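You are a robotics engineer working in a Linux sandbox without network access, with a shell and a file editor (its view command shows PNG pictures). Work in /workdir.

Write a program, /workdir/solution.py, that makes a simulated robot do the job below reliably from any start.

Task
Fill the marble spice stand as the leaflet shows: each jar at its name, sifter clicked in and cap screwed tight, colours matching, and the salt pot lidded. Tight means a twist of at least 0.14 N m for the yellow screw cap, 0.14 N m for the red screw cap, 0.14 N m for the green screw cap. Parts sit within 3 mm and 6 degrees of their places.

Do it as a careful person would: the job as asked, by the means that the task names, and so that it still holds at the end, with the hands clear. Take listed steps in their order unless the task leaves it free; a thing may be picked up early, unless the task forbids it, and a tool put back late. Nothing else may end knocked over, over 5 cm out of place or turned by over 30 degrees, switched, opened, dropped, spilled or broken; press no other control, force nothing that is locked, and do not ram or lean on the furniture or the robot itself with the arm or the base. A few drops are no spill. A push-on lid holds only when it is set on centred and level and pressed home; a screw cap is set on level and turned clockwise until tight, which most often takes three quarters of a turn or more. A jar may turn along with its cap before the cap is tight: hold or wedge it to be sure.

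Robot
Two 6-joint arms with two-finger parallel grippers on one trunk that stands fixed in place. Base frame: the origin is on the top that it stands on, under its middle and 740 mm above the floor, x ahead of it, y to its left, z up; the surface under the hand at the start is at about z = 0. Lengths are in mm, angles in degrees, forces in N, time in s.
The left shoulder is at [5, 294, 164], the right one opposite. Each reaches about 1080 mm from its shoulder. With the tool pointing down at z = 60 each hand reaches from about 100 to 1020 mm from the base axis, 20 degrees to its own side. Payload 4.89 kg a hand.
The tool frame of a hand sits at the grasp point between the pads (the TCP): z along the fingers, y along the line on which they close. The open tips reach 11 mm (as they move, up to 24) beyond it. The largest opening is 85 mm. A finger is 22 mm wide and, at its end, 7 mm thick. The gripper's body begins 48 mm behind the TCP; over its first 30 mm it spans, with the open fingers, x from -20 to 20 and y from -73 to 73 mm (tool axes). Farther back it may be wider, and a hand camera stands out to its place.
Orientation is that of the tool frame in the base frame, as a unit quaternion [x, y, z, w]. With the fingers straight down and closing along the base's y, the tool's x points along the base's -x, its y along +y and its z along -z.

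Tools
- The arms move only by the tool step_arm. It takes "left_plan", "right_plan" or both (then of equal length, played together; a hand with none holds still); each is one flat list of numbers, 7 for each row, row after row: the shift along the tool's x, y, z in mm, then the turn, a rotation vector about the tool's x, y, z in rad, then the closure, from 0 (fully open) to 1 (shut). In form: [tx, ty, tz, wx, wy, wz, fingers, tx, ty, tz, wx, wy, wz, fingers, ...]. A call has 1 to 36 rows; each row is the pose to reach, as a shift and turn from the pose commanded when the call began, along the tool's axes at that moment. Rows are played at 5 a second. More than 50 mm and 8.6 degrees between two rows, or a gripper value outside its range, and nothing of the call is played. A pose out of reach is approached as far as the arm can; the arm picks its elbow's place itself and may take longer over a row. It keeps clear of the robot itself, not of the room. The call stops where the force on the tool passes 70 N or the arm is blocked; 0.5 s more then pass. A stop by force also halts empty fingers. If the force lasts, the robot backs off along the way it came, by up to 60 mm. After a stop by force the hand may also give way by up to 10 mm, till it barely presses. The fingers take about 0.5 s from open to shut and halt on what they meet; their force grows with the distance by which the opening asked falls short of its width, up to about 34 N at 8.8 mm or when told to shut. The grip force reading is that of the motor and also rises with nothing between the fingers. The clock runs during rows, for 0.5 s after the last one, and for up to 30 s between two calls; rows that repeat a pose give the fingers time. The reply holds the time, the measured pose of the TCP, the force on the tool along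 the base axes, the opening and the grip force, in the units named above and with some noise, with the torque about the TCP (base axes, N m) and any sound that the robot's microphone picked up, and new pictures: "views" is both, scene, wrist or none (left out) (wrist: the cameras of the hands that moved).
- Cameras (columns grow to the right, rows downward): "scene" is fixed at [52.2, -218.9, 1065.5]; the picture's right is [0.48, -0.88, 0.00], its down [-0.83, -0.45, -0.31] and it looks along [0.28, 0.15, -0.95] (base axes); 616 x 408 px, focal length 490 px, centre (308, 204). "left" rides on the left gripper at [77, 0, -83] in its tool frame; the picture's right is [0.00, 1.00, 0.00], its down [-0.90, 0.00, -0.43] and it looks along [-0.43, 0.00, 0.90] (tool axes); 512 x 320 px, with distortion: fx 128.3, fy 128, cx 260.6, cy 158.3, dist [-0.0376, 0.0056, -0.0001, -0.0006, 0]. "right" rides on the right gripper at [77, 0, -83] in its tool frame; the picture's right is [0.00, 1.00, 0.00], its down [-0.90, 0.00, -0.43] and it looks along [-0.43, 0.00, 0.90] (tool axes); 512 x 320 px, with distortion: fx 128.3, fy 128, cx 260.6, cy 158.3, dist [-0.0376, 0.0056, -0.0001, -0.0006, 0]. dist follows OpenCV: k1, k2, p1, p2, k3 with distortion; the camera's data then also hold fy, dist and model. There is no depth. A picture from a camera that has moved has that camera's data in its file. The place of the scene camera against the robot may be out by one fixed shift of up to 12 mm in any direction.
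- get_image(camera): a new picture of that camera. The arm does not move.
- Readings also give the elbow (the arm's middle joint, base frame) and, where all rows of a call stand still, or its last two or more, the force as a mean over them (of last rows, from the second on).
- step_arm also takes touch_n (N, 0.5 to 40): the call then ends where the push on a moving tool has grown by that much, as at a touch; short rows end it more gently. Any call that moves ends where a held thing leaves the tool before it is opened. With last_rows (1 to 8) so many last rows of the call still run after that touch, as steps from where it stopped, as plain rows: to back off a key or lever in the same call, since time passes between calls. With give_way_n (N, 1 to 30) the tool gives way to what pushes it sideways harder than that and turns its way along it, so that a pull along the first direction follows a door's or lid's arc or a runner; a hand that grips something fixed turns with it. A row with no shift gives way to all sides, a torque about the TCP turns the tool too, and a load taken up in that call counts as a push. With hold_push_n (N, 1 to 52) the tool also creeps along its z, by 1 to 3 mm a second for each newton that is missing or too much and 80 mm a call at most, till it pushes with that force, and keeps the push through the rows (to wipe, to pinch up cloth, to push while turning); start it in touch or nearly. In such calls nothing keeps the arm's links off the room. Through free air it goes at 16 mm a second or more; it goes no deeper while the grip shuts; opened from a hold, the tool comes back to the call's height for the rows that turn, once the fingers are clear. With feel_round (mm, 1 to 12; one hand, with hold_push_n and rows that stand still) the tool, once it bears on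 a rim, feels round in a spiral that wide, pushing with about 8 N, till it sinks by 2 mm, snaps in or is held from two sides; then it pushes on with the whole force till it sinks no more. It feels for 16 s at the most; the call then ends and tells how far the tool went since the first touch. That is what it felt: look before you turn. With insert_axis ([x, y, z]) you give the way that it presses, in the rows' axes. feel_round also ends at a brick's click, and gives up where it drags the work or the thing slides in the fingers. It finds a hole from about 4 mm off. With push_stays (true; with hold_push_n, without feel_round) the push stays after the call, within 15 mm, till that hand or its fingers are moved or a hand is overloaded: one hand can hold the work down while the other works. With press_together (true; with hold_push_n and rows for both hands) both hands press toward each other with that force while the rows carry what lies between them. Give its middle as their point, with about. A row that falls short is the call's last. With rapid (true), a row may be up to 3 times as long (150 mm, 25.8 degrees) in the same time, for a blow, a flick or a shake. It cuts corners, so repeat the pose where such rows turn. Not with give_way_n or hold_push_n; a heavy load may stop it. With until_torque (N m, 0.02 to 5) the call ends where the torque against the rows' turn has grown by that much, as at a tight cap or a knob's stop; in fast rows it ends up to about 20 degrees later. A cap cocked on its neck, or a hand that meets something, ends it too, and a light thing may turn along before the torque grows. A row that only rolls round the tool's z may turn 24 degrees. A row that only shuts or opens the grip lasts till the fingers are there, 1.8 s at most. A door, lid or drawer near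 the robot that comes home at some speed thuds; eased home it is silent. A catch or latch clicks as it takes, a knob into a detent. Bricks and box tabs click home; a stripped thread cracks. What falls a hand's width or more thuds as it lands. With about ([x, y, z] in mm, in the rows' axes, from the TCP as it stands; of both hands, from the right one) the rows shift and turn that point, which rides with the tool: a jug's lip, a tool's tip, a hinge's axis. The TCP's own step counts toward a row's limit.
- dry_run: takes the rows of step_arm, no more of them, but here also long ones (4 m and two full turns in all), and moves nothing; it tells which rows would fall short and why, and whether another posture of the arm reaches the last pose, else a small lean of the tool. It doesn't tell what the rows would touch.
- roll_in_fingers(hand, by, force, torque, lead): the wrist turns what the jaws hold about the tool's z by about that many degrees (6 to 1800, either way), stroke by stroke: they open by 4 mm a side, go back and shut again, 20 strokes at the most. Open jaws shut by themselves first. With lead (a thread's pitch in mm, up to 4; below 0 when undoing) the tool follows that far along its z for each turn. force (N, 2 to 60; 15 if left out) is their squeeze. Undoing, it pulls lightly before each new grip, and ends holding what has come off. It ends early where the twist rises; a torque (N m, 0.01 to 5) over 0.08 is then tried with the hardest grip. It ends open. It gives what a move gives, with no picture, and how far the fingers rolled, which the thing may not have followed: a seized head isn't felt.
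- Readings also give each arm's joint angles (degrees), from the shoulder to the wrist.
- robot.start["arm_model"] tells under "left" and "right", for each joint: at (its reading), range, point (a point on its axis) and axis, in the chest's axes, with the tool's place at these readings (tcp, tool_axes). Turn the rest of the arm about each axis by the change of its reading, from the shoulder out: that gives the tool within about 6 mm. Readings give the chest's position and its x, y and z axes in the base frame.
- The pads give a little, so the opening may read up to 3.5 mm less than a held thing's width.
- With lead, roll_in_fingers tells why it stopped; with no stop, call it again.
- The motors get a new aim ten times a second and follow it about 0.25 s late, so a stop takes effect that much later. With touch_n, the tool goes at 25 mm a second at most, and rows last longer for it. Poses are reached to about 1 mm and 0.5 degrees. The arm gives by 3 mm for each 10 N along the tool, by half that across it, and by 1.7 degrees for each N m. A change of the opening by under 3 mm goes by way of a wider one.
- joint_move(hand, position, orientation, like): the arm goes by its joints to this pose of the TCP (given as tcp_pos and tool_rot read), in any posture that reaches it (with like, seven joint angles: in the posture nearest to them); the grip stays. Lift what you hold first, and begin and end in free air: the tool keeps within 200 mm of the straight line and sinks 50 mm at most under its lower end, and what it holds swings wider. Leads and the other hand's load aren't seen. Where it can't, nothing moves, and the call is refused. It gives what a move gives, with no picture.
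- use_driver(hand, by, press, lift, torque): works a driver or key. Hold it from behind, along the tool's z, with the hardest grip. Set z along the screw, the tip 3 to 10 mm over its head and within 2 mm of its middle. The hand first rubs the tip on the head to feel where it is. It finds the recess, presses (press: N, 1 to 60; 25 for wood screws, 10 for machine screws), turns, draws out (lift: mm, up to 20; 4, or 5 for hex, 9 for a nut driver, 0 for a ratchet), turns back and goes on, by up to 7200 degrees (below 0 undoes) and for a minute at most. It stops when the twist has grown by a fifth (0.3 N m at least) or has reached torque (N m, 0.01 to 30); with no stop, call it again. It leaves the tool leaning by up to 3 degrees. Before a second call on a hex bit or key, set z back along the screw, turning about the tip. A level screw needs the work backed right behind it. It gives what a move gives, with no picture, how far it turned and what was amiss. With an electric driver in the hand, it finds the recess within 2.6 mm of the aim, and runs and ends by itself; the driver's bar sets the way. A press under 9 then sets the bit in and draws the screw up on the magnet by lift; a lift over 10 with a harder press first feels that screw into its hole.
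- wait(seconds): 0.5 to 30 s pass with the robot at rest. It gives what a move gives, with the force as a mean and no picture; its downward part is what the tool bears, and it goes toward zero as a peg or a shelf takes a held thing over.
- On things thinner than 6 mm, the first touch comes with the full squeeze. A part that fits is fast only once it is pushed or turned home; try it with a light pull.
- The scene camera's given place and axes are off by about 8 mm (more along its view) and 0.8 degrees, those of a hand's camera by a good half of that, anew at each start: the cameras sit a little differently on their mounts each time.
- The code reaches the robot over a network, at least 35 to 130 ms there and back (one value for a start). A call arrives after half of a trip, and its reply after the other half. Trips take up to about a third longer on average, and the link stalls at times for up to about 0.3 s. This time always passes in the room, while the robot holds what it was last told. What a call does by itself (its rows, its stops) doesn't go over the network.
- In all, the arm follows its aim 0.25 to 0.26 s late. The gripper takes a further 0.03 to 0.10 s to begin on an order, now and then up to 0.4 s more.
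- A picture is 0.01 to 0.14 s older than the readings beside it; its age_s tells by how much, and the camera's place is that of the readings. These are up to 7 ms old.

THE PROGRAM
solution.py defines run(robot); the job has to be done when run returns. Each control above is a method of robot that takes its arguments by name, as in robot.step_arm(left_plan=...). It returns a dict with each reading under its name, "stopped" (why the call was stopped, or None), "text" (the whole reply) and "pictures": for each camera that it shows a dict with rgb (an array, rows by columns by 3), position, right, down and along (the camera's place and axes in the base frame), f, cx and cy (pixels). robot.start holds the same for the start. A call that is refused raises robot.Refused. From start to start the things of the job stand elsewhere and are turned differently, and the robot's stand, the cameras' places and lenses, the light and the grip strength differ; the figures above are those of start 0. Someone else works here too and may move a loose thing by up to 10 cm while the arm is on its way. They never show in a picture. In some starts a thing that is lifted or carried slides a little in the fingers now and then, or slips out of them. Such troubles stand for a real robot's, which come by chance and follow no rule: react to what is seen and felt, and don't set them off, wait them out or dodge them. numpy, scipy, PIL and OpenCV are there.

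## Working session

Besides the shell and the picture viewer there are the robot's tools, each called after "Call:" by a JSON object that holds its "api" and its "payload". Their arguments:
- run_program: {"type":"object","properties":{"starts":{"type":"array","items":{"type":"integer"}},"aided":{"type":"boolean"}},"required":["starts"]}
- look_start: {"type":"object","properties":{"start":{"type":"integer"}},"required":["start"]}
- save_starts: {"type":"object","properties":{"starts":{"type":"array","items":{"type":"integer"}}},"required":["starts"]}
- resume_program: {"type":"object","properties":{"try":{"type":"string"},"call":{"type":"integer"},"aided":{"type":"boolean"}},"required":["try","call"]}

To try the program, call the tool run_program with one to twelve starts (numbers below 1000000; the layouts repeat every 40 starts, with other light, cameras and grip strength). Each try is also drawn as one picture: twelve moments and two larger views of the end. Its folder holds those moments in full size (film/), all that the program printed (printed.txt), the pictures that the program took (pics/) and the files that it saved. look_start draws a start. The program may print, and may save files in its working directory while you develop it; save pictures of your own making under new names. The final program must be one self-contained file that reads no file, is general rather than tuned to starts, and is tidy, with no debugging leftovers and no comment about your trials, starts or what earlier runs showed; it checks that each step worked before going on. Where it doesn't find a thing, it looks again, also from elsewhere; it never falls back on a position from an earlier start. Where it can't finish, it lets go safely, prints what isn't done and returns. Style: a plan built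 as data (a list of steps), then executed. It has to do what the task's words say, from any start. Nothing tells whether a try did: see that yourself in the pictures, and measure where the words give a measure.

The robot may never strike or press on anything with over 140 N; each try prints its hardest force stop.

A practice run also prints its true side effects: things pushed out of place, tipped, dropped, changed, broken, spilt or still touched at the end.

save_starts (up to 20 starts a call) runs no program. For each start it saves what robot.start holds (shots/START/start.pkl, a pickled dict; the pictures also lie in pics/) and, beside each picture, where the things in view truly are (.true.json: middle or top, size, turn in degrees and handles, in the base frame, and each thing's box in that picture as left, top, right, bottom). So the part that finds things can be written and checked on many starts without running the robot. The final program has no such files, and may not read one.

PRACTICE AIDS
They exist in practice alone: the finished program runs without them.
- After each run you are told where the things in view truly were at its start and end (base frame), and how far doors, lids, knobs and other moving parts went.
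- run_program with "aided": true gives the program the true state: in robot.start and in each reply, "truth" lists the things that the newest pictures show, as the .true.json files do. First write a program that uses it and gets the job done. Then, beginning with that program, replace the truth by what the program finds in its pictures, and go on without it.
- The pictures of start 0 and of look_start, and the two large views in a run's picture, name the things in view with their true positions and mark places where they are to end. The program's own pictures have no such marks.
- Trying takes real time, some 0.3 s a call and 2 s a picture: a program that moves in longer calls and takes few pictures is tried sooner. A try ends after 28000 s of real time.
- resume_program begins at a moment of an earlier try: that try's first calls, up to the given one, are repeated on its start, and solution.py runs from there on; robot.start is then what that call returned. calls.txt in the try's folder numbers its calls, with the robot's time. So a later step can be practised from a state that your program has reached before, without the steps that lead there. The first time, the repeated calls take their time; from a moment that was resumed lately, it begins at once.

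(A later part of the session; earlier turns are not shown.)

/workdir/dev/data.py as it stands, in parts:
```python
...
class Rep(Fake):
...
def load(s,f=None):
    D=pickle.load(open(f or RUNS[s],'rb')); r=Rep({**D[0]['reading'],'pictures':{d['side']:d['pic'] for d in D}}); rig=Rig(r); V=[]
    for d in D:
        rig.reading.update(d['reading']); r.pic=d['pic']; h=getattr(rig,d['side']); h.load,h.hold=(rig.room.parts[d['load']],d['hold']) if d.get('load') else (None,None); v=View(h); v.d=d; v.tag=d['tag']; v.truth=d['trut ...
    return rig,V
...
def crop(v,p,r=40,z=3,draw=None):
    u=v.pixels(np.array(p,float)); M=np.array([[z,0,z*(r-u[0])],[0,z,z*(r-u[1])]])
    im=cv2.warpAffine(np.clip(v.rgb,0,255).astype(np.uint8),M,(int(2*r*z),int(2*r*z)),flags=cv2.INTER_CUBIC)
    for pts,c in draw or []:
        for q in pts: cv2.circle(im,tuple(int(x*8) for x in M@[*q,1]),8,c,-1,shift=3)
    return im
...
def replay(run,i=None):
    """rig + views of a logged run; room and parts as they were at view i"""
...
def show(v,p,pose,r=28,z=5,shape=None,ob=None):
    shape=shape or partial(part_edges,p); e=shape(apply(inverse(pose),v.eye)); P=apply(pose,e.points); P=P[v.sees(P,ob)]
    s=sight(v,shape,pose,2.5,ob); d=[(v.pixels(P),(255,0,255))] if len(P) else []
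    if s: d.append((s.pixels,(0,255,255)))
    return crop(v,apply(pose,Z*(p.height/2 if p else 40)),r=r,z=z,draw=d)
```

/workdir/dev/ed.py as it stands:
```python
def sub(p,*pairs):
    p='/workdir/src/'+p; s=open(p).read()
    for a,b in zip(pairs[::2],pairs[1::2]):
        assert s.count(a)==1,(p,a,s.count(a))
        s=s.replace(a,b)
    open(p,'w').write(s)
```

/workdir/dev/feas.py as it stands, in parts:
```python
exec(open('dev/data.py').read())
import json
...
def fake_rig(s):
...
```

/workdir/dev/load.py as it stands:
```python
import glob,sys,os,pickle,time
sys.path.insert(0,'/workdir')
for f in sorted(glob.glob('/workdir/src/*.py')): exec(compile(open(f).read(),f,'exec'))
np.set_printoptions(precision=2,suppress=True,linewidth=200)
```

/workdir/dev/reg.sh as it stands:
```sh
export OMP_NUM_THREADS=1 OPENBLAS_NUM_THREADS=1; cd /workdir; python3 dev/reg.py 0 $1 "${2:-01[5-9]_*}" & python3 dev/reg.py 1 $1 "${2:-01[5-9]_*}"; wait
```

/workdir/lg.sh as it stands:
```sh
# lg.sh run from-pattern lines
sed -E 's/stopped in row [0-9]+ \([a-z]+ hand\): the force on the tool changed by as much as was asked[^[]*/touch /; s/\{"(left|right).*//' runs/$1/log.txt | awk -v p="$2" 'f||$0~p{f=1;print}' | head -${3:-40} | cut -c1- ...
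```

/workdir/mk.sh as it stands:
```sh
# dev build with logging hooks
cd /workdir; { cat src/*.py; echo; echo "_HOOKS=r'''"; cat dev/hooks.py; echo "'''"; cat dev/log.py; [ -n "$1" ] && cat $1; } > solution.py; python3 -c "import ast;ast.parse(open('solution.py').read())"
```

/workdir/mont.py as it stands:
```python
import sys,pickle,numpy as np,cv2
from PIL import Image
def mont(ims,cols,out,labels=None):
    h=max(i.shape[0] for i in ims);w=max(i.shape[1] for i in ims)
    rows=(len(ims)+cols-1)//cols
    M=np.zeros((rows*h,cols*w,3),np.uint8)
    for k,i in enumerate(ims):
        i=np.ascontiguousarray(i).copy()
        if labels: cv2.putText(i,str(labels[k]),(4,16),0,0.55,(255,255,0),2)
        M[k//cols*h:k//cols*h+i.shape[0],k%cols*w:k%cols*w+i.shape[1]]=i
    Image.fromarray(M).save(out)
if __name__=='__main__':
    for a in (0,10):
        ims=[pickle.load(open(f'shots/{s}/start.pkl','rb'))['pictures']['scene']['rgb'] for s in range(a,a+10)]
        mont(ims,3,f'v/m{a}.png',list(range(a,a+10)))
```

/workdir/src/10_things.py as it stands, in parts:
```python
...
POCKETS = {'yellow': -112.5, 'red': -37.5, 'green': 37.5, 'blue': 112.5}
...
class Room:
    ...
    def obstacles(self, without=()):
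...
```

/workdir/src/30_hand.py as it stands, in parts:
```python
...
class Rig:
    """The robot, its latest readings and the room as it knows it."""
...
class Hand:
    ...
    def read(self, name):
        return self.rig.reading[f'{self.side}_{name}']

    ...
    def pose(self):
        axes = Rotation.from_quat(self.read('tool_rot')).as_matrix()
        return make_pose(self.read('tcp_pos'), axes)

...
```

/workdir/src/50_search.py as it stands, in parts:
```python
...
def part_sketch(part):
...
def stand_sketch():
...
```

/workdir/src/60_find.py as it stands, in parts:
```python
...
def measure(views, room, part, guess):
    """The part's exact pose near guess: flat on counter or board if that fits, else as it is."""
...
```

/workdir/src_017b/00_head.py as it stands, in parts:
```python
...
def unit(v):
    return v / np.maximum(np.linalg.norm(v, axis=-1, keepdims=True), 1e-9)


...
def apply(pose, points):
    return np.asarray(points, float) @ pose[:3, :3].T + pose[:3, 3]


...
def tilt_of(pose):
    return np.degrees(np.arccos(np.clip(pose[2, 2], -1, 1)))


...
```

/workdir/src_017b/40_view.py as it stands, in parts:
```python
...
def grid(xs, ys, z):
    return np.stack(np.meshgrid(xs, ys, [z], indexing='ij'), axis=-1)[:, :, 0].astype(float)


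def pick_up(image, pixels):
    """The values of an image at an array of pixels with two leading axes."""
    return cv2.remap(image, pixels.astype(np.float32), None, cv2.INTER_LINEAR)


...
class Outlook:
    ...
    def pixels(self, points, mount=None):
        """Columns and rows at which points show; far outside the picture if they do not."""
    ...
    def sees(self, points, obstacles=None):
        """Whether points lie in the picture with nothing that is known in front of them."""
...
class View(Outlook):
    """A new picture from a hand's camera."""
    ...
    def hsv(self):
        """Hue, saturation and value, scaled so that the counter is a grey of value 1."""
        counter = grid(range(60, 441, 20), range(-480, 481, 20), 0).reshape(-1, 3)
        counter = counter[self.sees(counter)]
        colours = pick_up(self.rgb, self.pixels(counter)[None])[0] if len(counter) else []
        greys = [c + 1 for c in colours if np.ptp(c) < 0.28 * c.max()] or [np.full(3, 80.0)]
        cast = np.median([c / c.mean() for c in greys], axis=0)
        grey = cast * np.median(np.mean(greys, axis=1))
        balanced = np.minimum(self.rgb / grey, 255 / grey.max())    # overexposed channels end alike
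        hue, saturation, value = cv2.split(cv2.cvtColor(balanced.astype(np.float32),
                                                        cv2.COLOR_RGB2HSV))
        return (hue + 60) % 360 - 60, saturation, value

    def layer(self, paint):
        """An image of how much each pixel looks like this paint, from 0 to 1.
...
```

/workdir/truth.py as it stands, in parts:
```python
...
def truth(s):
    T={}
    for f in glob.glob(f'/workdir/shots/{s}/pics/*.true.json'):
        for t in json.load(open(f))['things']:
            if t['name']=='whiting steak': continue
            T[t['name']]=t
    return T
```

```bash
cd /workdir && for s in 83 85 119 126; do echo "== $s"; grep -E "BEFORE|AFTER|DROPPED|TROUBLE|search_|END|Traceback|Error" runs/018_start$s/log.txt | cut -c1-190; done; sh lg.sh 018_start83 get_bearings 13 140
```

```text
== 83
 144.9 #52  BEFORE red sifter true [178.0, -510.0, 5.0] tilt 0
 174.0 #66  AFTER red sifter expected [ 205.4 -531.2    5. ] true [205.0, -530.0, 5.0] tilt 0
 185.8 #72  BEFORE red cap true [389.0, -299.0, 18.0] tilt 0
 211.6 #86  AFTER red cap expected [ 421.4 -287.4   18. ] true [417.0, -289.0, 18.0] tilt 0
 219.4 #92  BEFORE salt pot lid true [472.0, -373.0, 22.0] tilt 0
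 249.9 #106 AFTER salt pot lid expected [ 507.  -369.4   22. ] true [484.0, -373.0, 20.0] tilt 28
 325.5 #148 DROPPED red sifter speed 51 guess [ 339.6 -180.3    7. ] true [320.0, -146.0, 5.0] tilt 0
 361.4 #172 DROPPED red cap speed 169 guess [ 359.7 -220.2   14.2] true [372.0, -167.0, 10.0] tilt 0
 438.1 #216 DROPPED salt pot lid speed 142 guess [ 539.3 -360.1   16.1] true [585.0, -366.0, 14.0] tilt 0
 477.4 #238   TROUBLE in set_down : the green sifter has left the fingers l [303.  298.2 260. ] F [ 0.3 -0.1  0.7] w 85.0 r [ 223.5 -171.7   36.2] F [-0.1  0.   0.5] w 0.2
 523.0 #267 DROPPED yellow cap speed 85 guess [ 439.6 -320.1   14.1] true [422.0, -343.0, 18.0] tilt 180
 541.0 #280 END cpu 161 views 79
== 85
 138.2 #52  BEFORE red sifter true [210.0, -480.0, 13.0] tilt 0
 163.6 #66  AFTER red sifter expected [ 242.9 -492.6   13. ] true [242.0, -492.0, 13.0] tilt 0
 173.1 #72  BEFORE red cap true [299.0, -285.0, 18.0] tilt 0
 197.7 #86  AFTER red cap expected [ 329.  -267.2   18. ] true [327.0, -272.0, 18.0] tilt 0
 205.9 #92  BEFORE salt pot lid true [460.0, -413.0, 18.0] tilt 19
 240.7 #112 AFTER salt pot lid expected [ 494.8 -412.5   17.7] true [460.0, -413.0, 18.0] tilt 19
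 314.7 #159 DROPPED red sifter speed 189 guess [ 540.  -480.     9.1] true [513.0, -382.0, 5.0] tilt 0
 347.0 #179 DROPPED red cap speed 79 guess [ 220.1 -179.8   14.1] true [172.0, -149.0, 10.0] tilt 0
 424.5 #225 DROPPED salt pot lid speed 132 guess [ 460.  -220.    16.1] true [451.0, -248.0, 14.0] tilt 0
 501.8 #271 DROPPED green sifter speed 93 guess [220.    0.    7.1] true [253.0, -8.0, 5.0] tilt 0
 537.5 #296 DROPPED yellow cap speed 176 guess [ 500.5 -480.1   12. ] true [522.0, -533.0, 10.0] tilt 0
 541.9 #298 END cpu 162 views 81
== 119
 130.6 #51  BEFORE parsley jar true [189.0, 326.0, 30.0] tilt 90
 162.4 #65  AFTER parsley jar expected [185.7 292.   30.5] true [185.0, 292.0, 30.0] tilt 90
 199.0 #86  DROPPED salt pot speed 171 guess [379.9 460.   31.6] true [430.0, 432.0, 28.0] tilt 0
 263.9 #123 DROPPED green cap speed 172 guess [ 379.7 -360.1   12. ] true [392.0, -493.0, 10.0] tilt 180
 353.3 #179 DROPPED yellow sifter speed 176 guess [ 520.1 -320.     7.1] true [536.0, -298.0, 5.0] tilt 0
 383.7 #197 DROPPED salt pot speed 95 guess [400.7 460.2  31.7] true [392.0, 432.0, 28.0] tilt 0
 418.6 #217 DROPPED yellow sifter speed 188 guess [ 539.2 -340.1    9. ] true [531.0, -413.0, 5.0] tilt 180
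 468.9 #248 DROPPED salt pot speed 177 guess [420.  480.1  29.6] true [433.0, 563.0, 22.0] tilt 90
 475.0 #250 END cpu 169 views 74
== 126
 127.2 #51  BEFORE turmeric jar true [143.0, 240.0, 22.0] tilt 90
 157.3 #65  AFTER turmeric jar expected [157.4 207.9  22.2] true [157.0, 207.0, 22.0] tilt 90
 236.6 #107 DROPPED salt pot speed 121 guess [259.8 140.1  29.6] true [298.0, 139.0, 28.0] tilt 0
 270.5 #126 DROPPED paprika jar speed 61 guess [359.9 260.1  46.1] true [345.0, 268.0, 52.0] tilt 0
 304.9 #147 DROPPED green cap speed 188 guess [ 419.9 -440.    14. ] true [430.0, -406.0, 10.0] tilt 0
 377.6 #190 DROPPED yellow sifter speed 191 guess [ 340.3 -259.8    9.1] true [295.0, -291.0, 13.0] tilt 0
 412.8 #210 DROPPED salt pot speed 107 guess [479.7 340.1  31.6] true [508.0, 358.0, 28.0] tilt 0
 452.4 #230 DROPPED paprika jar speed 139 guess [380.2 299.9  46.1] true [341.0, 343.0, 52.0] tilt 0
 490.1 #251 DROPPED green cap speed 182 guess [ 400.2 -460.    14. ] true [455.0, -465.0, 10.0] tilt 0
 526.9 #273 DROPPED yellow sifter speed 122 guess [ 520.4 -299.9    9. ] true [522.0, -259.0, 5.0] tilt 0
 531.0 #275 END cpu 175 views 72
 106.9 #46  get_bearings v19 stand err [ 0.  -0.6] -0.2
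        turmeric jar: [228.7 152.4  52. ] flat True err [-0.3 -0.6  0. ] tilt 0.0/0 dyaw -0.4
        paprika jar: [407.4 328.6  44. ] flat True err [-0.6 -0.4  0. ] tilt 0.0/0 dyaw 0.9
        parsley jar: [244.2 294.3  52. ] flat True err [ 0.2 -0.7 -0. ] tilt 0.0/0 dyaw -0.9
        yellow sifter: [ 284.9 -364.4   13. ] flat True err [ 0.9 -0.4  0. ] tilt 0.0/0
        red sifter: [ 178.  -511.2    5. ] flat True err [ 0.  -1.2  0. ] tilt 0.0/0
        green sifter: [ 108.9 -286.     5. ] flat True err [-0.1 -1.  -0. ] tilt 0.0/0
        yellow cap: [ 354.8 -454.5   18. ] flat True err [ 0.8 -0.5  0. ] tilt 0.0/0
        red cap: [ 389.1 -299.1   18. ] flat True err [ 0.1 -0.1  0. ] tilt 0.0/0
        green cap: [ 364.7 -376.7   18. ] flat True err [ 0.7 -0.7  0. ] tilt 0.0/0
        salt pot: [475.9 188.   27.5] flat True err [-0.1 -0.  -0.5] tilt 0.0/0
        salt pot lid: [ 472.3 -373.4   22. ] flat True err [ 0.3 -0.4 -0. ] tilt 0.0/0
 144.9 #52  track_stand v22 False stand err [ 0.  -0.6] -0.2
```

```bash
cd /workdir && cat > /tmp/t.py <<'E'
exec(open('dev/data.py').read())
ims=[];L=[]
for run in ('018_start83','018_start119'):
    rig,V=replay(run); 
    for i,v in enumerate(V):
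        if 'flipped' in v.tag:
            n=[n for n,t in v.truth.items() if t['tilt']>150 and np.linalg.norm((t['centre']-v.eye)[:2])<200]
            n=min(n,key=lambda n:np.linalg.norm(v.truth[n]['centre']-v.eye))
            ims.append(crop(v,v.truth[n]['centre'],r=26,z=5)); L.append(f'{run[9:]} v{i}')
mont(ims,6,'v/a.png',L)
E
python3 /tmp/t.py
```

```text
Traceback (most recent call last):
  File "/tmp/t.py", line 7, in <module>
    n=[n for n,t in v.truth.items() if t['tilt']>150 and np.linalg.norm((t['centre']-v.eye)[:2])<200]
                                       ~^^^^^^^^
KeyError: 'tilt'
```

View /workdir/v/a.png

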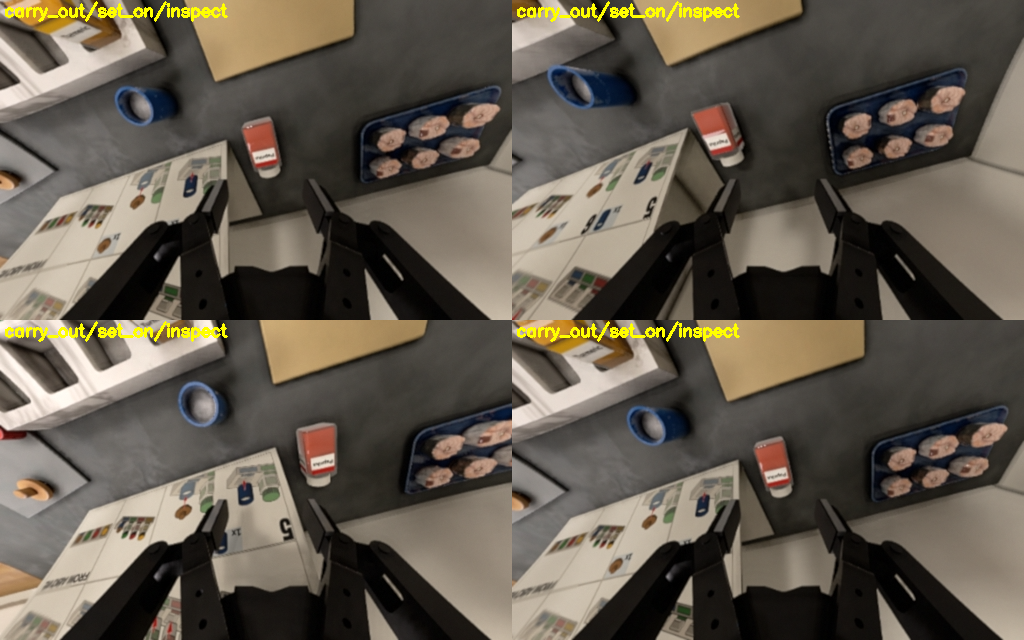

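```bash
cd /workdir && sed -i "s/t\['tilt'\]>150/t.get('tilt',0)>150/" /tmp/t.py && python3 /tmp/t.py
```

```text
(no output)
```

View /workdir/v/a.png

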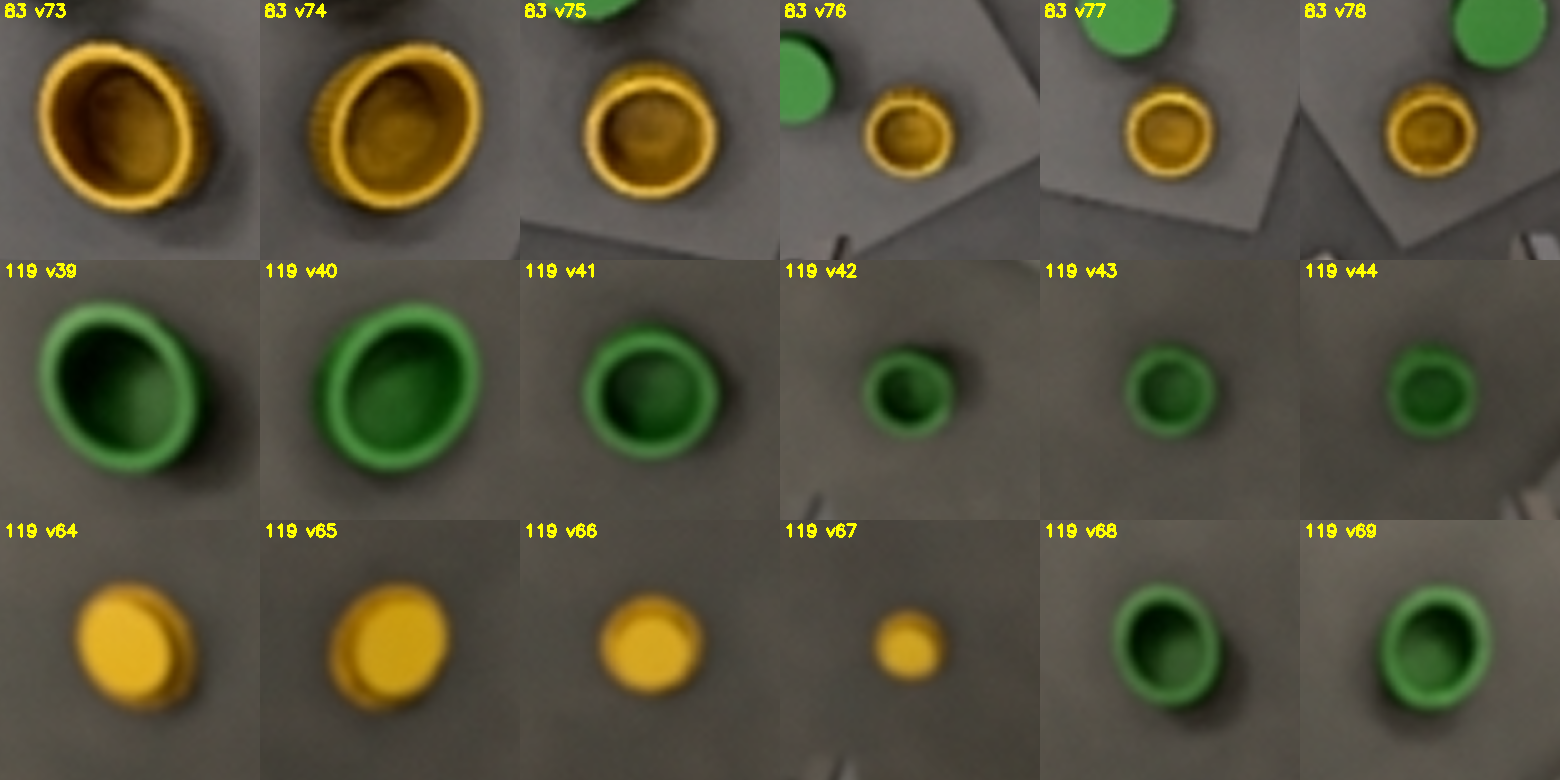

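Call:
{"api": "save_starts", "payload": {"starts": [200,201,202,203,204,205,206,207,208,209,210,211,212,213,214,215,216,217,218,219]}}

```text
shots/200: start.pkl, pics/000_scene.true.json, pics/000_right.true.json, pics/000_left.true.json
shots/201: start.pkl, pics/000_scene.true.json, pics/000_right.true.json, pics/000_left.true.json
shots/202: start.pkl, pics/000_scene.true.json, pics/000_right.true.json, pics/000_left.true.json
shots/203: start.pkl, pics/000_scene.true.json, pics/000_right.true.json, pics/000_left.true.json
shots/204: start.pkl, pics/000_scene.true.json, pics/000_right.true.json, pics/000_left.true.json
shots/205: start.pkl, pics/000_scene.true.json, pics/000_right.true.json, pics/000_left.true.json
shots/206: start.pkl, pics/000_scene.true.json, pics/000_right.true.json, pics/000_left.true.json
shots/207: start.pkl, pics/000_scene.true.json, pics/000_right.true.json, pics/000_left.true.json
shots/208: start.pkl, pics/000_scene.true.json, pics/000_right.true.json, pics/000_left.true.json
shots/209: start.pkl, pics/000_scene.true.json, pics/000_right.true.json, pics/000_left.true.json
shots/210: start.pkl, pics/000_scene.true.json, pics/000_right.true.json, pics/000_left.true.json
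shots/211: start.pkl, pics/000_scene.true.json, pics/000_right.true.json, pics/000_left.true.json
shots/212: start.pkl, pics/000_scene.true.json, pics/000_right.true.json, pics/000_left.true.json
shots/213: start.pkl, pics/000_scene.true.json, pics/000_right.true.json, pics/000_left.true.json
shots/214: start.pkl, pics/000_scene.true.json, pics/000_right.true.json, pics/000_left.true.json
shots/215: start.pkl, pics/000_scene.true.json, pics/000_right.true.json, pics/000_left.true.json
shots/216: start.pkl, pics/000_scene.true.json, pics/000_right.true.json, pics/000_left.true.json
shots/217: start.pkl, pics/000_scene.true.json, pics/000_right.true.json, pics/000_left.true.json
shots/218: start.pkl, pics/000_scene.true.json, pics/000_right.true.json, pics/000_left.true.json
shots/219: start.pkl, pics/000_scene.true.json, pics/000_right.true.json, pics/000_left.true.json
```

```bash
cd /workdir && cat dev/hues.py; ls shots/200 shots/200/pics; head -c 900 shots/200/pics/*right*.true.json
```

```text
exec(open('dev/data.py').read())
import collections
S=collections.defaultdict(list)
for run in sorted(f.split('/')[-2] for f in glob.glob('/workdir/runs/01[5-9]_*/data.pkl')+glob.glob('/workdir/runs/02*/data.pkl')):
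    if run in('016_start11','015_start1'): continue
    rig,V=replay(run,16); room=rig.room
    things=[]
    for p in room.parts.values():
        if p.pose is None: continue
        pa=part_sketch(p).patches[-1]; things.append((p.name,p.paint,apply(p.pose,pa.points),pa.normals@p.pose[:3,:3].T,room.obstacles([p])))
    for c,pa in zip(POCKETS,stand_sketch().patches[2:]): things.append((c+' strip',c,apply(room.stand,pa.points),pa.normals,room.obstacles(['stand'])))
    for s,b in room.boards.items(): things.append((s+' board','yellow',apply(b,grid(range(-70,71,20),range(-70,71,20),8.5).reshape(-1,3)),Z,room.obstacles()))
    for v in V[:16]:
        for n,paint,P,N,ob in things:
            ok=v.sees(P,ob)&((unit(v.eye-P)*N).sum(1)>0.55)
            if ok.sum()<3 or np.linalg.norm(v.eye-P[0])>420: continue
            u=v.pixels(P[ok])[None]; h,s,val=[np.median(cv2.remap(a.astype(np.float32),u.astype(np.float32),None,cv2.INTER_NEAREST)) for a in v.hsv]
            S[n].append((h,s,val,pick_up(v.layer(paint),u).mean(),np.median(pick_up(v.rgb,u)[0].max(1)),run))
for n,a in S.items():
    A=np.array([x[:5] for x in a]); runs=np.array([x[5] for x in a]); worst=sorted((A[runs==r,3].mean(),r[4:]) for r in set(runs))[:2]
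    print(f'{n:14} n{len(A):4} hue',np.percentile(A[:,0],[0.5,5,50,95,99.5]).round(),'sat',np.percentile(A[:,1],[0.5,5,50,99]),'val',np.percentile(A[:,2],[1,50,99]).round(1),'layer',np.percentile(A[:,3],[1,10,50]),'clip%',(A[:,4]>250).mean().round(2),[(round(float(x),2),str(y)) for x,y in worst])
shots/200:
pics
start.pkl

shots/200/pics:
000_left.json
000_left.png
000_left.true.json
000_right.json
000_right.png
000_right.true.json
000_scene.json
000_scene.png
000_scene.true.json
{"time_s": 0.0, "things": [{"name": "marble spice stand", "centre": [336.0, -64.0, 20.0], "size": [310.0, 80.0, 40.0], "yaw": -90.0, "tilt": 0, "foot_top_z": [0.0, 40.0], "box": [389, -4, 537, 59]}, {"name": "square paprika jar", "centre": [407.0, 250.0, 52.0], "size": [44.0, 44.0, 88.0], "yaw": -96.0, "tilt": 0, "foot_top_z": [8.0, 96.0]}, {"name": "square parsley jar", "centre": [351.0, 338.0, 44.0], "size": [44.0, 44.0, 88.0], "yaw": 156.0, "tilt": 0, "foot_top_z": [0.0, 88.0]}, {"name": "salt pot", "centre": [423.0, 104.0, 32.0], "size": [44.0, 44.0, 55.0], "yaw": -140.0, "tilt": 14, "foot_top_z": [-3.0, 66.0], "box": [492, 70, 528, 92]}, {"name": "salt pot lid", "centre": [471.0, -383.0, 22.0], "size": [46.0, 46.0, 28.0], "yaw": 53.0, "tilt": 0, "foot_top_z": [8.0, 36.0], "box": [311, 90, 330, 109]}, {"name": "yellow sifter", "centre": [189.0, -426.0, 5.0], "size": [36.0, 36.0, 10.0
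```

Call:
{"api": "save_starts", "payload": {"starts": [220,221,222,223,224,225,226,227,228,229,230,231,232,233,234,235,236,237,238,239]}}

```text
shots/220: start.pkl, pics/000_scene.true.json, pics/000_right.true.json, pics/000_left.true.json
shots/221: start.pkl, pics/000_scene.true.json, pics/000_right.true.json, pics/000_left.true.json
shots/222: start.pkl, pics/000_scene.true.json, pics/000_right.true.json, pics/000_left.true.json
shots/223: start.pkl, pics/000_scene.true.json, pics/000_right.true.json, pics/000_left.true.json
shots/224: start.pkl, pics/000_scene.true.json, pics/000_right.true.json, pics/000_left.true.json
shots/225: start.pkl, pics/000_scene.true.json, pics/000_right.true.json, pics/000_left.true.json
shots/226: start.pkl, pics/000_scene.true.json, pics/000_right.true.json, pics/000_left.true.json
shots/227: start.pkl, pics/000_scene.true.json, pics/000_right.true.json, pics/000_left.true.json
shots/228: start.pkl, pics/000_scene.true.json, pics/000_right.true.json, pics/000_left.true.json
shots/229: start.pkl, pics/000_scene.true.json, pics/000_right.true.json, pics/000_left.true.json
shots/230: start.pkl, pics/000_scene.true.json, pics/000_right.true.json, pics/000_left.true.json
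shots/231: start.pkl, pics/000_scene.true.json, pics/000_right.true.json, pics/000_left.true.json
shots/232: start.pkl, pics/000_scene.true.json, pics/000_right.true.json, pics/000_left.true.json
shots/233: start.pkl, pics/000_scene.true.json, pics/000_right.true.json, pics/000_left.true.json
shots/234: start.pkl, pics/000_scene.true.json, pics/000_right.true.json, pics/000_left.true.json
shots/235: start.pkl, pics/000_scene.true.json, pics/000_right.true.json, pics/000_left.true.json
shots/236: start.pkl, pics/000_scene.true.json, pics/000_right.true.json, pics/000_left.true.json
shots/237: start.pkl, pics/000_scene.true.json, pics/000_right.true.json, pics/000_left.true.json
shots/238: start.pkl, pics/000_scene.true.json, pics/000_right.true.json, pics/000_left.true.json
shots/239: start.pkl, pics/000_scene.true.json, pics/000_right.true.json, pics/000_left.true.json
```

Call:
{"api": "save_starts", "payload": {"starts": [240,241,242,243,244,245,246,247,248,249,250,251,252,253,254,255,256,257,258,259]}}

```text
shots/240: start.pkl, pics/000_scene.true.json, pics/000_right.true.json, pics/000_left.true.json
shots/241: start.pkl, pics/000_scene.true.json, pics/000_right.true.json, pics/000_left.true.json
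shots/242: start.pkl, pics/000_scene.true.json, pics/000_right.true.json, pics/000_left.true.json
shots/243: start.pkl, pics/000_scene.true.json, pics/000_right.true.json, pics/000_left.true.json
shots/244: start.pkl, pics/000_scene.true.json, pics/000_right.true.json, pics/000_left.true.json
shots/245: start.pkl, pics/000_scene.true.json, pics/000_right.true.json, pics/000_left.true.json
shots/246: start.pkl, pics/000_scene.true.json, pics/000_right.true.json, pics/000_left.true.json
shots/247: start.pkl, pics/000_scene.true.json, pics/000_right.true.json, pics/000_left.true.json
shots/248: start.pkl, pics/000_scene.true.json, pics/000_right.true.json, pics/000_left.true.json
shots/249: start.pkl, pics/000_scene.true.json, pics/000_right.true.json, pics/000_left.true.json
shots/250: start.pkl, pics/000_scene.true.json, pics/000_right.true.json, pics/000_left.true.json
shots/251: start.pkl, pics/000_scene.true.json, pics/000_right.true.json, pics/000_left.true.json
shots/252: start.pkl, pics/000_scene.true.json, pics/000_right.true.json, pics/000_left.true.json
shots/253: start.pkl, pics/000_scene.true.json, pics/000_right.true.json, pics/000_left.true.json
shots/254: start.pkl, pics/000_scene.true.json, pics/000_right.true.json, pics/000_left.true.json
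shots/255: start.pkl, pics/000_scene.true.json, pics/000_right.true.json, pics/000_left.true.json
shots/256: start.pkl, pics/000_scene.true.json, pics/000_right.true.json, pics/000_left.true.json
shots/257: start.pkl, pics/000_scene.true.json, pics/000_right.true.json, pics/000_left.true.json
shots/258: start.pkl, pics/000_scene.true.json, pics/000_right.true.json, pics/000_left.true.json
shots/259: start.pkl, pics/000_scene.true.json, pics/000_right.true.json, pics/000_left.true.json
```

Call:
{"api": "save_starts", "payload": {"starts": [260,261,262,263,264,265,266,267,268,269,270,271,272,273,274,275,276,277,278,279]}}

```text
shots/260: start.pkl, pics/000_scene.true.json, pics/000_right.true.json, pics/000_left.true.json
shots/261: start.pkl, pics/000_scene.true.json, pics/000_right.true.json, pics/000_left.true.json
shots/262: start.pkl, pics/000_scene.true.json, pics/000_right.true.json, pics/000_left.true.json
shots/263: start.pkl, pics/000_scene.true.json, pics/000_right.true.json, pics/000_left.true.json
shots/264: start.pkl, pics/000_scene.true.json, pics/000_right.true.json, pics/000_left.true.json
shots/265: start.pkl, pics/000_scene.true.json, pics/000_right.true.json, pics/000_left.true.json
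shots/266: start.pkl, pics/000_scene.true.json, pics/000_right.true.json, pics/000_left.true.json
shots/267: start.pkl, pics/000_scene.true.json, pics/000_right.true.json, pics/000_left.true.json
shots/268: start.pkl, pics/000_scene.true.json, pics/000_right.true.json, pics/000_left.true.json
shots/269: start.pkl, pics/000_scene.true.json, pics/000_right.true.json, pics/000_left.true.json
shots/270: start.pkl, pics/000_scene.true.json, pics/000_right.true.json, pics/000_left.true.json
shots/271: start.pkl, pics/000_scene.true.json, pics/000_right.true.json, pics/000_left.true.json
shots/272: start.pkl, pics/000_scene.true.json, pics/000_right.true.json, pics/000_left.true.json
shots/273: start.pkl, pics/000_scene.true.json, pics/000_right.true.json, pics/000_left.true.json
shots/274: start.pkl, pics/000_scene.true.json, pics/000_right.true.json, pics/000_left.true.json
shots/275: start.pkl, pics/000_scene.true.json, pics/000_right.true.json, pics/000_left.true.json
shots/276: start.pkl, pics/000_scene.true.json, pics/000_right.true.json, pics/000_left.true.json
shots/277: start.pkl, pics/000_scene.true.json, pics/000_right.true.json, pics/000_left.true.json
shots/278: start.pkl, pics/000_scene.true.json, pics/000_right.true.json, pics/000_left.true.json
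shots/279: start.pkl, pics/000_scene.true.json, pics/000_right.true.json, pics/000_left.true.json
```

```bash
cd /workdir && cat > dev/hues2.py <<'E'
# colours of the things in the start pictures of all saved starts
exec(open('dev/feas.py').read().split("if __name__")[0])
import collections
S=collections.defaultdict(list); G=[]
for s in sorted(int(f.split('/')[1]) for f in glob.glob('shots/*/start.pkl')):
    st=pickle.load(open(f'shots/{s}/start.pkl','rb')); room=fake_rig(s%40).room
    rig=Rig(Rep(st))
    for h in rig.hands:
        rig.robot.pic=st['pictures'][h.side]; v=View(h); things=[]
        G.append((s,h.side,np.median(v.rgb[v.unblocked>0.9],axis=0),(v.rgb.max(2)>252).mean()))
        for p in room.parts.values():
            if p.pose is None or not p.flat: continue
            pa=part_sketch(p).patches[-1]; things.append((p.name,p.paint,apply(p.pose,pa.points),pa.normals@p.pose[:3,:3].T,room.obstacles([p])))
        if room.stand is not None:
            for c,pa in zip(POCKETS,stand_sketch().patches[2:]): things.append((c+' strip',c,apply(room.stand,pa.points),pa.normals,room.obstacles(['stand'])))
        for k,b in room.boards.items(): things.append((k+' board','yellow',apply(b,grid(range(-70,71,20),range(-70,71,20),8.5).reshape(-1,3)),Z,room.obstacles()))
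        things.append(('wood','yellow',grid(range(200,600,30),range(-900,-760,30),0.5).reshape(-1,3),Z,room.obstacles()))
        for n,paint,P,N,ob in things:
            ok=v.sees(P,ob)&((unit(v.eye-P)*N).sum(1)>0.5)
            if ok.sum()<3 or np.linalg.norm(v.eye-P[0])>(520 if 'board' not in n and n!='wood' else 900): continue
            U=v.pixels(P[ok])
            # small search, the camera is not calibrated
            hs=v.hsv; score=hs[1]*hs[2] if 'board' not in n and n!='wood' else hs[1]*0
            d=max(itertools.product(np.arange(-4,4.1,.5),repeat=2),key=lambda d:pick_up(score,(U+d)[None]).mean()-0.002*np.hypot(*d))
            u=(U+d)[None]; hh,ss,val=[np.median(cv2.remap(a.astype(np.float32),u.astype(np.float32),None,cv2.INTER_NEAREST)) for a in hs]
            S[n].append((hh,ss,val,pick_up(v.layer(paint),u).mean(),np.median(pick_up(v.rgb,u)[0].max(1)),s))
pickle.dump((dict(S),G),open('/tmp/hues2.pkl','wb'))
for n,a in S.items():
    A=np.array(a); worst=A[np.argsort(A[:,3]*(-1 if 'board' in n or n=='wood' else 1))[:3]]
    print(f'{n:14} n{len(A):4} hue',np.percentile(A[:,0],[0,5,50,95,100]).round(),'sat',np.percentile(A[:,1],[0,5,50,100]),'val',np.percentile(A[:,2],[0,50,100]).round(1),'clip',(A[:,4]>250).mean().round(2),[(round(float(w[3]),2),int(w[5])) for w in worst])
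g=np.array([x[2] for x in G]); print('grey',np.percentile(g.mean(1),[0,5,50,95,100]),'r/b',np.percentile(g[:,0]/g[:,2],[0,5,50,95,100]))
E
python3 dev/hues2.py
```

```text
paprika jar    n  90 hue [ 7.  9. 14. 28. 37.] sat [0.23 0.27 0.41 0.72] val [0.4 1.2 1.9] clip 0.0 [(0.08, 247), (0.23, 265), (0.25, 16)]
parsley jar    n  14 hue [ 42.  43.  58.  92. 102.] sat [0.17 0.23 0.38 0.78] val [0.5 0.8 1.2] clip 0.0 [(0.0, 247), (0.03, 268), (0.14, 234)]
red cap        n 129 hue [-2.  0.  2.  3.  5.] sat [0.39 0.48 0.6  0.79] val [1.1 2.1 3.2] clip 0.06 [(0.69, 236), (0.82, 21), (0.83, 32)]
left board     n 128 hue [36. 37. 38. 39. 42.] sat [0.29 0.35 0.4  0.47] val [1.  1.5 2.1] clip 0.0 [(0.9, 277), (0.64, 218), (0.61, 13)]
right board    n 173 hue [ 17.  92. 211. 226. 240.] sat [0.01 0.01 0.02 0.09] val [1.  1.3 2. ] clip 0.0 [(0.14, 209), (0.06, 222), (0.05, 21)]
yellow sifter  n  35 hue [43. 45. 50. 59. 60.] sat [0.45 0.47 0.66 0.84] val [2.  2.4 2.9] clip 0.23 [(0.76, 21), (0.8, 276), (0.95, 36)]
red sifter     n  27 hue [0. 0. 2. 4. 4.] sat [0.42 0.47 0.6  0.72] val [1.9 2.2 2.9] clip 0.04 [(0.83, 249), (0.99, 231), (1.0, 241)]
green sifter   n  38 hue [118. 118. 121. 125. 125.] sat [0.22 0.35 0.45 0.57] val [1.3 1.7 2.2] clip 0.0 [(0.75, 276), (0.77, 32), (0.99, 267)]
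yellow cap     n  76 hue [44. 45. 50. 60. 60.] sat [0.28 0.42 0.63 0.84] val [1.8 2.5 3. ] clip 0.28 [(0.59, 22), (0.79, 248), (0.9, 219)]
green cap      n 100 hue [116. 119. 121. 123. 127.] sat [0.3  0.37 0.45 0.56] val [1.5 1.8 2.8] clip 0.0 [(0.75, 21), (0.79, 224), (0.88, 276)]
salt pot lid   n 129 hue [24. 27. 28. 29. 31.] sat [0.33 0.39 0.45 0.53] val [1.  1.7 2.3] clip 0.0 [(0.78, 21), (0.83, 236), (0.91, 202)]
red strip      n  91 hue [ 0.  1.  2.  4. 24.] sat [0.07 0.43 0.62 0.77] val [1.1 1.8 2.6] clip 0.0 [(0.0, 2), (0.0, 268), (0.52, 240)]
green strip    n  94 hue [ 30. 112. 118. 122. 127.] sat [0.1  0.29 0.43 0.57] val [0.7 1.6 2.2] clip 0.0 [(0.0, 214), (0.0, 268), (0.08, 240)]
blue strip     n  96 hue [ 25. 215. 218. 221. 234.] sat [0.07 0.14 0.5  0.63] val [1.  1.6 2.3] clip 0.0 [(0.0, 14), (0.0, 214), (0.0, 245)]
wood           n 108 hue [27. 31. 32. 35. 44.] sat [0.36 0.42 0.46 0.53] val [0.9 1.9 2.5] clip 0.02 [(1.0, 22), (0.33, 222), (0.01, 210)]
salt pot       n 103 hue [ 37.  38. 219. 221. 223.] sat [0.19 0.26 0.35 0.78] val [0.7 1.2 1.9] clip 0.0 [(0.0, 10), (0.01, 274), (0.02, 213)]
yellow strip   n  91 hue [35. 41. 45. 50. 60.] sat [0.08 0.52 0.65 0.88] val [0.9 2.3 3.3] clip 0.04 [(0.0, 2), (0.43, 16), (0.45, 260)]
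turmeric jar   n  10 hue [32. 33. 34. 36. 37.] sat [0.38 0.41 0.52 0.75] val [1.  1.5 2. ] clip 0.0 [(0.23, 19), (0.25, 247), (0.27, 10)]
grey [ 81.    94.67 121.67 154.38 167.67] r/b [1.06 1.1  1.28 1.6  2.42]
```

```bash
cd /workdir && python3 - <<'E'
exec(open('dev/ed.py').read())
sub('40_view.py','''        return (hue + 60) % 360 - 60, saturation, value
''','''        hue += 12 * (saturation - 0.5)      # in the shade, yellow turns deeper and more orange
        return (hue + 60) % 360 - 60, saturation, value
''')
E
sh mk.sh; sh dev/reg.sh a '01[67]_*' > /tmp/reg.txt 2>&1; cat /tmp/reg.txt; python3 dev/regshow.py a
```

```text
Still running in the background as job /tmp/bash_jobs.1000/b902146dcfdc (pid 7977).
```

```bash
cat /tmp/reg.txt; ps aux | grep reg.py | head -3; ls -la /tmp/a0.pkl /tmp/a1.pkl
```

```text
agent     8289  0.0  0.0   4320  2664 ?        S    02:22   0:00 grep reg.py
-rw-r--r-- 1 agent agent 388099 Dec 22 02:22 /tmp/a0.pkl
-rw-r--r-- 1 agent agent 224882 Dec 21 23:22 /tmp/a1.pkl
```

```bash
cd /workdir && sleep 45; cat /tmp/reg.txt; python3 dev/regshow.py a 8
```

```text
inspect 383 chosen
   insp 016_start1 v49 yellow sifter err [-1.  -0.2 -0.1] tilt 20/26 flat 0 score 0.80 sup 0.91 min 0.74 like 0.88
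   insp 016_start1 v52 yellow sifter err [-0.6 -0.1 -0.3] tilt 20/26 flat 0 score 0.79 sup 0.91 min 0.72 like 0.88
   insp 016_start1 v78 yellow sifter err [-0.9 -0.3 -0.7] tilt 20/26 flat 0 score 0.84 sup 0.92 min 0.77 like 0.90
   insp 016_start1 v84 yellow sifter err [-1.2 -0.1  0.1] tilt 17/26 flat 0 score 0.79 sup 0.91 min 0.73 like 0.87
   insp 016_start1 v116 yellow sifter err [-1.  -0.1  0.1] tilt 19/26 flat 0 score 0.82 sup 0.92 min 0.75 like 0.89
   insp 016_start1 v122 yellow sifter err [-1.3 -0.1  0.2] tilt 17/26 flat 0 score 0.79 sup 0.88 min 0.75 like 0.90
   insp 016_start1 v131 yellow sifter err [-1.  -0.2 -0.4] tilt 20/26 flat 0 score 0.86 sup 0.93 min 0.79 like 0.92
   insp 016_start1 v160 yellow sifter err [-0.7 -0.1 -0.5] tilt 20/26 flat 0 score 0.79 sup 0.92 min 0.77 like 0.86
   insp 016_start1 v172 yellow sifter err [-1.2 -0.2  0.3] tilt 19/26 flat 0 score 0.81 sup 0.91 min 0.73 like 0.90
   insp 016_start1 v242 yellow sifter err [-1.  -0.2 -0.1] tilt 20/26 flat 0 score 0.82 sup 0.92 min 0.75 like 0.90
   insp 016_start1 v283 yellow sifter err [-0.9 -0.2 -0.4] tilt 19/26 flat 0 score 0.79 sup 0.87 min 0.72 like 0.91
   insp 016_start6 v101 salt pot err [ 0.1  0.  -0.5] tilt 0/0 flat 1 score 0.45 sup 0.73 min 0.55 like 0.62
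   insp 016_start10 v91 salt pot lid err [-0.5 -1.2 -1.2] tilt 15/22 flat 0 score 0.59 sup 0.62 min 0.45 like 0.95
   insp 017_start15 v30 parsley jar err [ 14.4  23.7 -38.8] tilt 104/0 flat 0 score 0.12 sup 0.26 min 0.21 like 0.44
   insp 017_start21 v84 green sifter err [-0.6  0.5 -1.1] tilt 18/24 flat 0 score 0.79 sup 0.87 min 0.81 like 0.91
   insp 017_start26 v40 parsley jar err [-3.3 -2.   8. ] tilt 0/0 flat 1 score 0.19 sup 0.46 min 0.17 like 0.41
   insp 017_start35 v21 turmeric jar err [0.6 0.7 0.6] tilt 81/90 flat 0 score 0.27 sup 0.55 min 0.39 like 0.50
 best false:
   insp 016_start1 v29 parsley jar err [ 19.3  14.7 -42.4] tilt 105/0 flat 0 score 0.27 sup 0.45 min 0.31 like 0.60
   insp 017_start21 v42 parsley jar err [43.8 10.8 48.7] tilt 50/90 flat 0 score 0.17 sup 0.23 min 0.02 like 0.24
   insp 017_start1 v16 turmeric jar err [ 23.3  12.7 -12.1] tilt 73/0 flat 0 score 0.17 sup 0.34 min 0.30 like 0.49
   insp 017_start38 v28 paprika jar err [ 72.7 -96.5  30.3] tilt 54/90 flat 0 score 0.17 sup 0.38 min 0.16 like 0.27
   insp 016_start2 v16 turmeric jar err [114.6 -99.1   3.4] tilt 33/0 flat 0 score 0.16 sup 0.45 min 0.40 like 0.36
   insp 017_start26 v16 turmeric jar err [ 21.5   2.9 -36.9] tilt 85/0 flat 0 score 0.15 sup 0.32 min 0.23 like 0.48
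   insp 017_start21 v16 turmeric jar err [ 16.4   9.6 -32.7] tilt 95/0 flat 0 score 0.14 sup 0.29 min 0.24 like 0.48
   insp 017_start3 v16 turmeric jar err [ 16.1   2.1 -36.3] tilt 78/0 flat 0 score 0.14 sup 0.25 min 0.23 like 0.54
     turmeric jar 30 0.27 0.72 | 0.55 0.87 | 0.50 0.83
     paprika jar 37 0.76 0.85 | 0.73 0.89 | 0.86 0.98
     parsley jar 39 0.48 0.61 | 0.71 0.88 | 0.60 0.69
     yellow sifter 78 0.65 0.84 | 0.87 0.94 | 0.66 0.90
     red sifter 50 0.73 0.95 | 0.75 0.99 | 0.81 0.96
     green sifter 26 0.77 0.97 | 0.78 1.00 | 0.88 0.98
     yellow cap 28 0.66 0.85 | 0.78 0.91 | 0.83 0.93
     red cap 21 0.77 0.90 | 0.80 0.93 | 0.91 0.97
     green cap 22 0.74 0.87 | 0.76 0.89 | 0.95 0.98
     salt pot 25 0.45 0.64 | 0.70 0.90 | 0.60 0.70
     salt pot lid 25 0.59 0.94 | 0.62 0.97 | 0.80 0.96
survey 253 chosen
 best false:
   surv 016_start10 v0 red sifter err [310.7 746.7   7.3] tilt 26/21 flat 0 score 0.39 sup 0.54 min 0.28 like 0.73
   surv 016_start2 v0 red cap err [ 74.3 627.5   5.6] tilt 57/0 flat 0 score 0.36 sup 0.55 min 0.39 like 0.64
   surv 017_start26 v0 red cap err [142.5 644.2  10.8] tilt 6/0 flat 0 score 0.35 sup 0.48 min 0.34 like 0.74
   surv 017_start37 v0 green sifter err [ 167.7 -196.7   12.5] tilt 30/0 flat 0 score 0.30 sup 0.61 min 0.52 like 0.50
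   surv 016_start6 v0 red sifter err [174.9 271.4 -12.6] tilt 40/29 flat 0 score 0.29 sup 0.49 min 0.23 like 0.43
   surv 016_start9 v0 yellow sifter err [161.1 -90.4  -5.6] tilt 38/0 flat 0 score 0.29 sup 0.58 min 0.46 like 0.50
   surv 017_start3 v0 green sifter err [247.1 -93.2  14.1] tilt 27/0 flat 0 score 0.28 sup 0.64 min 0.59 like 0.44
   surv 017_start3 v0 yellow sifter err [ 69.5 -78.7  -0.8] tilt 44/0 flat 0 score 0.28 sup 0.53 min 0.48 like 0.53
     turmeric jar 23 0.53 0.65 | 0.69 0.83 | 0.74 0.78
     paprika jar 23 0.57 0.79 | 0.66 0.84 | 0.84 0.98
     parsley jar 23 0.45 0.60 | 0.51 0.82 | 0.61 0.72
     yellow sifter 23 0.62 0.83 | 0.71 0.88 | 0.85 0.93
     red sifter 23 0.66 0.86 | 0.70 0.89 | 0.92 0.96
     green sifter 23 0.41 0.85 | 0.50 0.86 | 0.82 0.97
     yellow cap 23 0.62 0.80 | 0.70 0.86 | 0.85 0.94
     red cap 23 0.54 0.85 | 0.63 0.89 | 0.86 0.97
     green cap 23 0.71 0.81 | 0.72 0.86 | 0.92 0.96
     salt pot 23 0.36 0.61 | 0.53 0.80 | 0.53 0.75
     salt pot lid 23 0.64 0.86 | 0.73 0.92 | 0.86 0.94
```

```bash
cd /workdir && sh lg.sh 017_start35 "= turmeric" 8 150; cat > /tmp/t.py <<'E'
exec(open('dev/data.py').read())
rig,V=replay('017_start35',21); room=rig.room; p=room.parts['turmeric jar']; views=V[21:24]
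m=measure(views,room,p,p.pose); print(m.score,tilt_of(p.pose),tilt_of(m.pose),[v.tag for v in views])
ims=[show(v,p,m.pose,r=45,z=4,ob=room.obstacles([p])) for v in views]
for l in ('ochre','pale'):
  for v in views:
    w=copy.copy(v); w.rgb=np.dstack([v.layer(l)*255]*3); ims.append(crop(w,p.middle,r=45,z=4))
mont(ims,3,'v/a.png',['']*9)
E
python3 /tmp/t.py
```

```text
  58.8 #38  carry_out =========== turmeric jar
  99.3 #44    inspect v18 True [160.4 216.7  22.4] flat False err [-0.6 -0.3  0.4] tilt 90.1/90
  99.3 #44    take left grip 44 open 68 lean 105 tooltilt 15 yaw 11
 108.8 #48      track_part v19 turmeric jar agreed 0.63 moved [ 0.2 -0.2  0.5] err [-0.4 -0.5  0.9] tilt 90.1/90
 117.4 #54    take v19 done w 44.0
 119.6 #55    set_down 
 119.6 #56      check_hold v20 err [-0.3  0.4  0.7] tilt 90.1/90 gripz 52.9
 131.2 #59      > l touch_n=3 | touch [280.4 229.4  38.5] F [ 0.2 -0.5  0.6] w 44.0 
0.0 90.2308892308086 90.84984470391093 ['carry_out/set_on/inspect', 'carry_out/set_on/inspect', 'carry_out/set_on/inspect']
```

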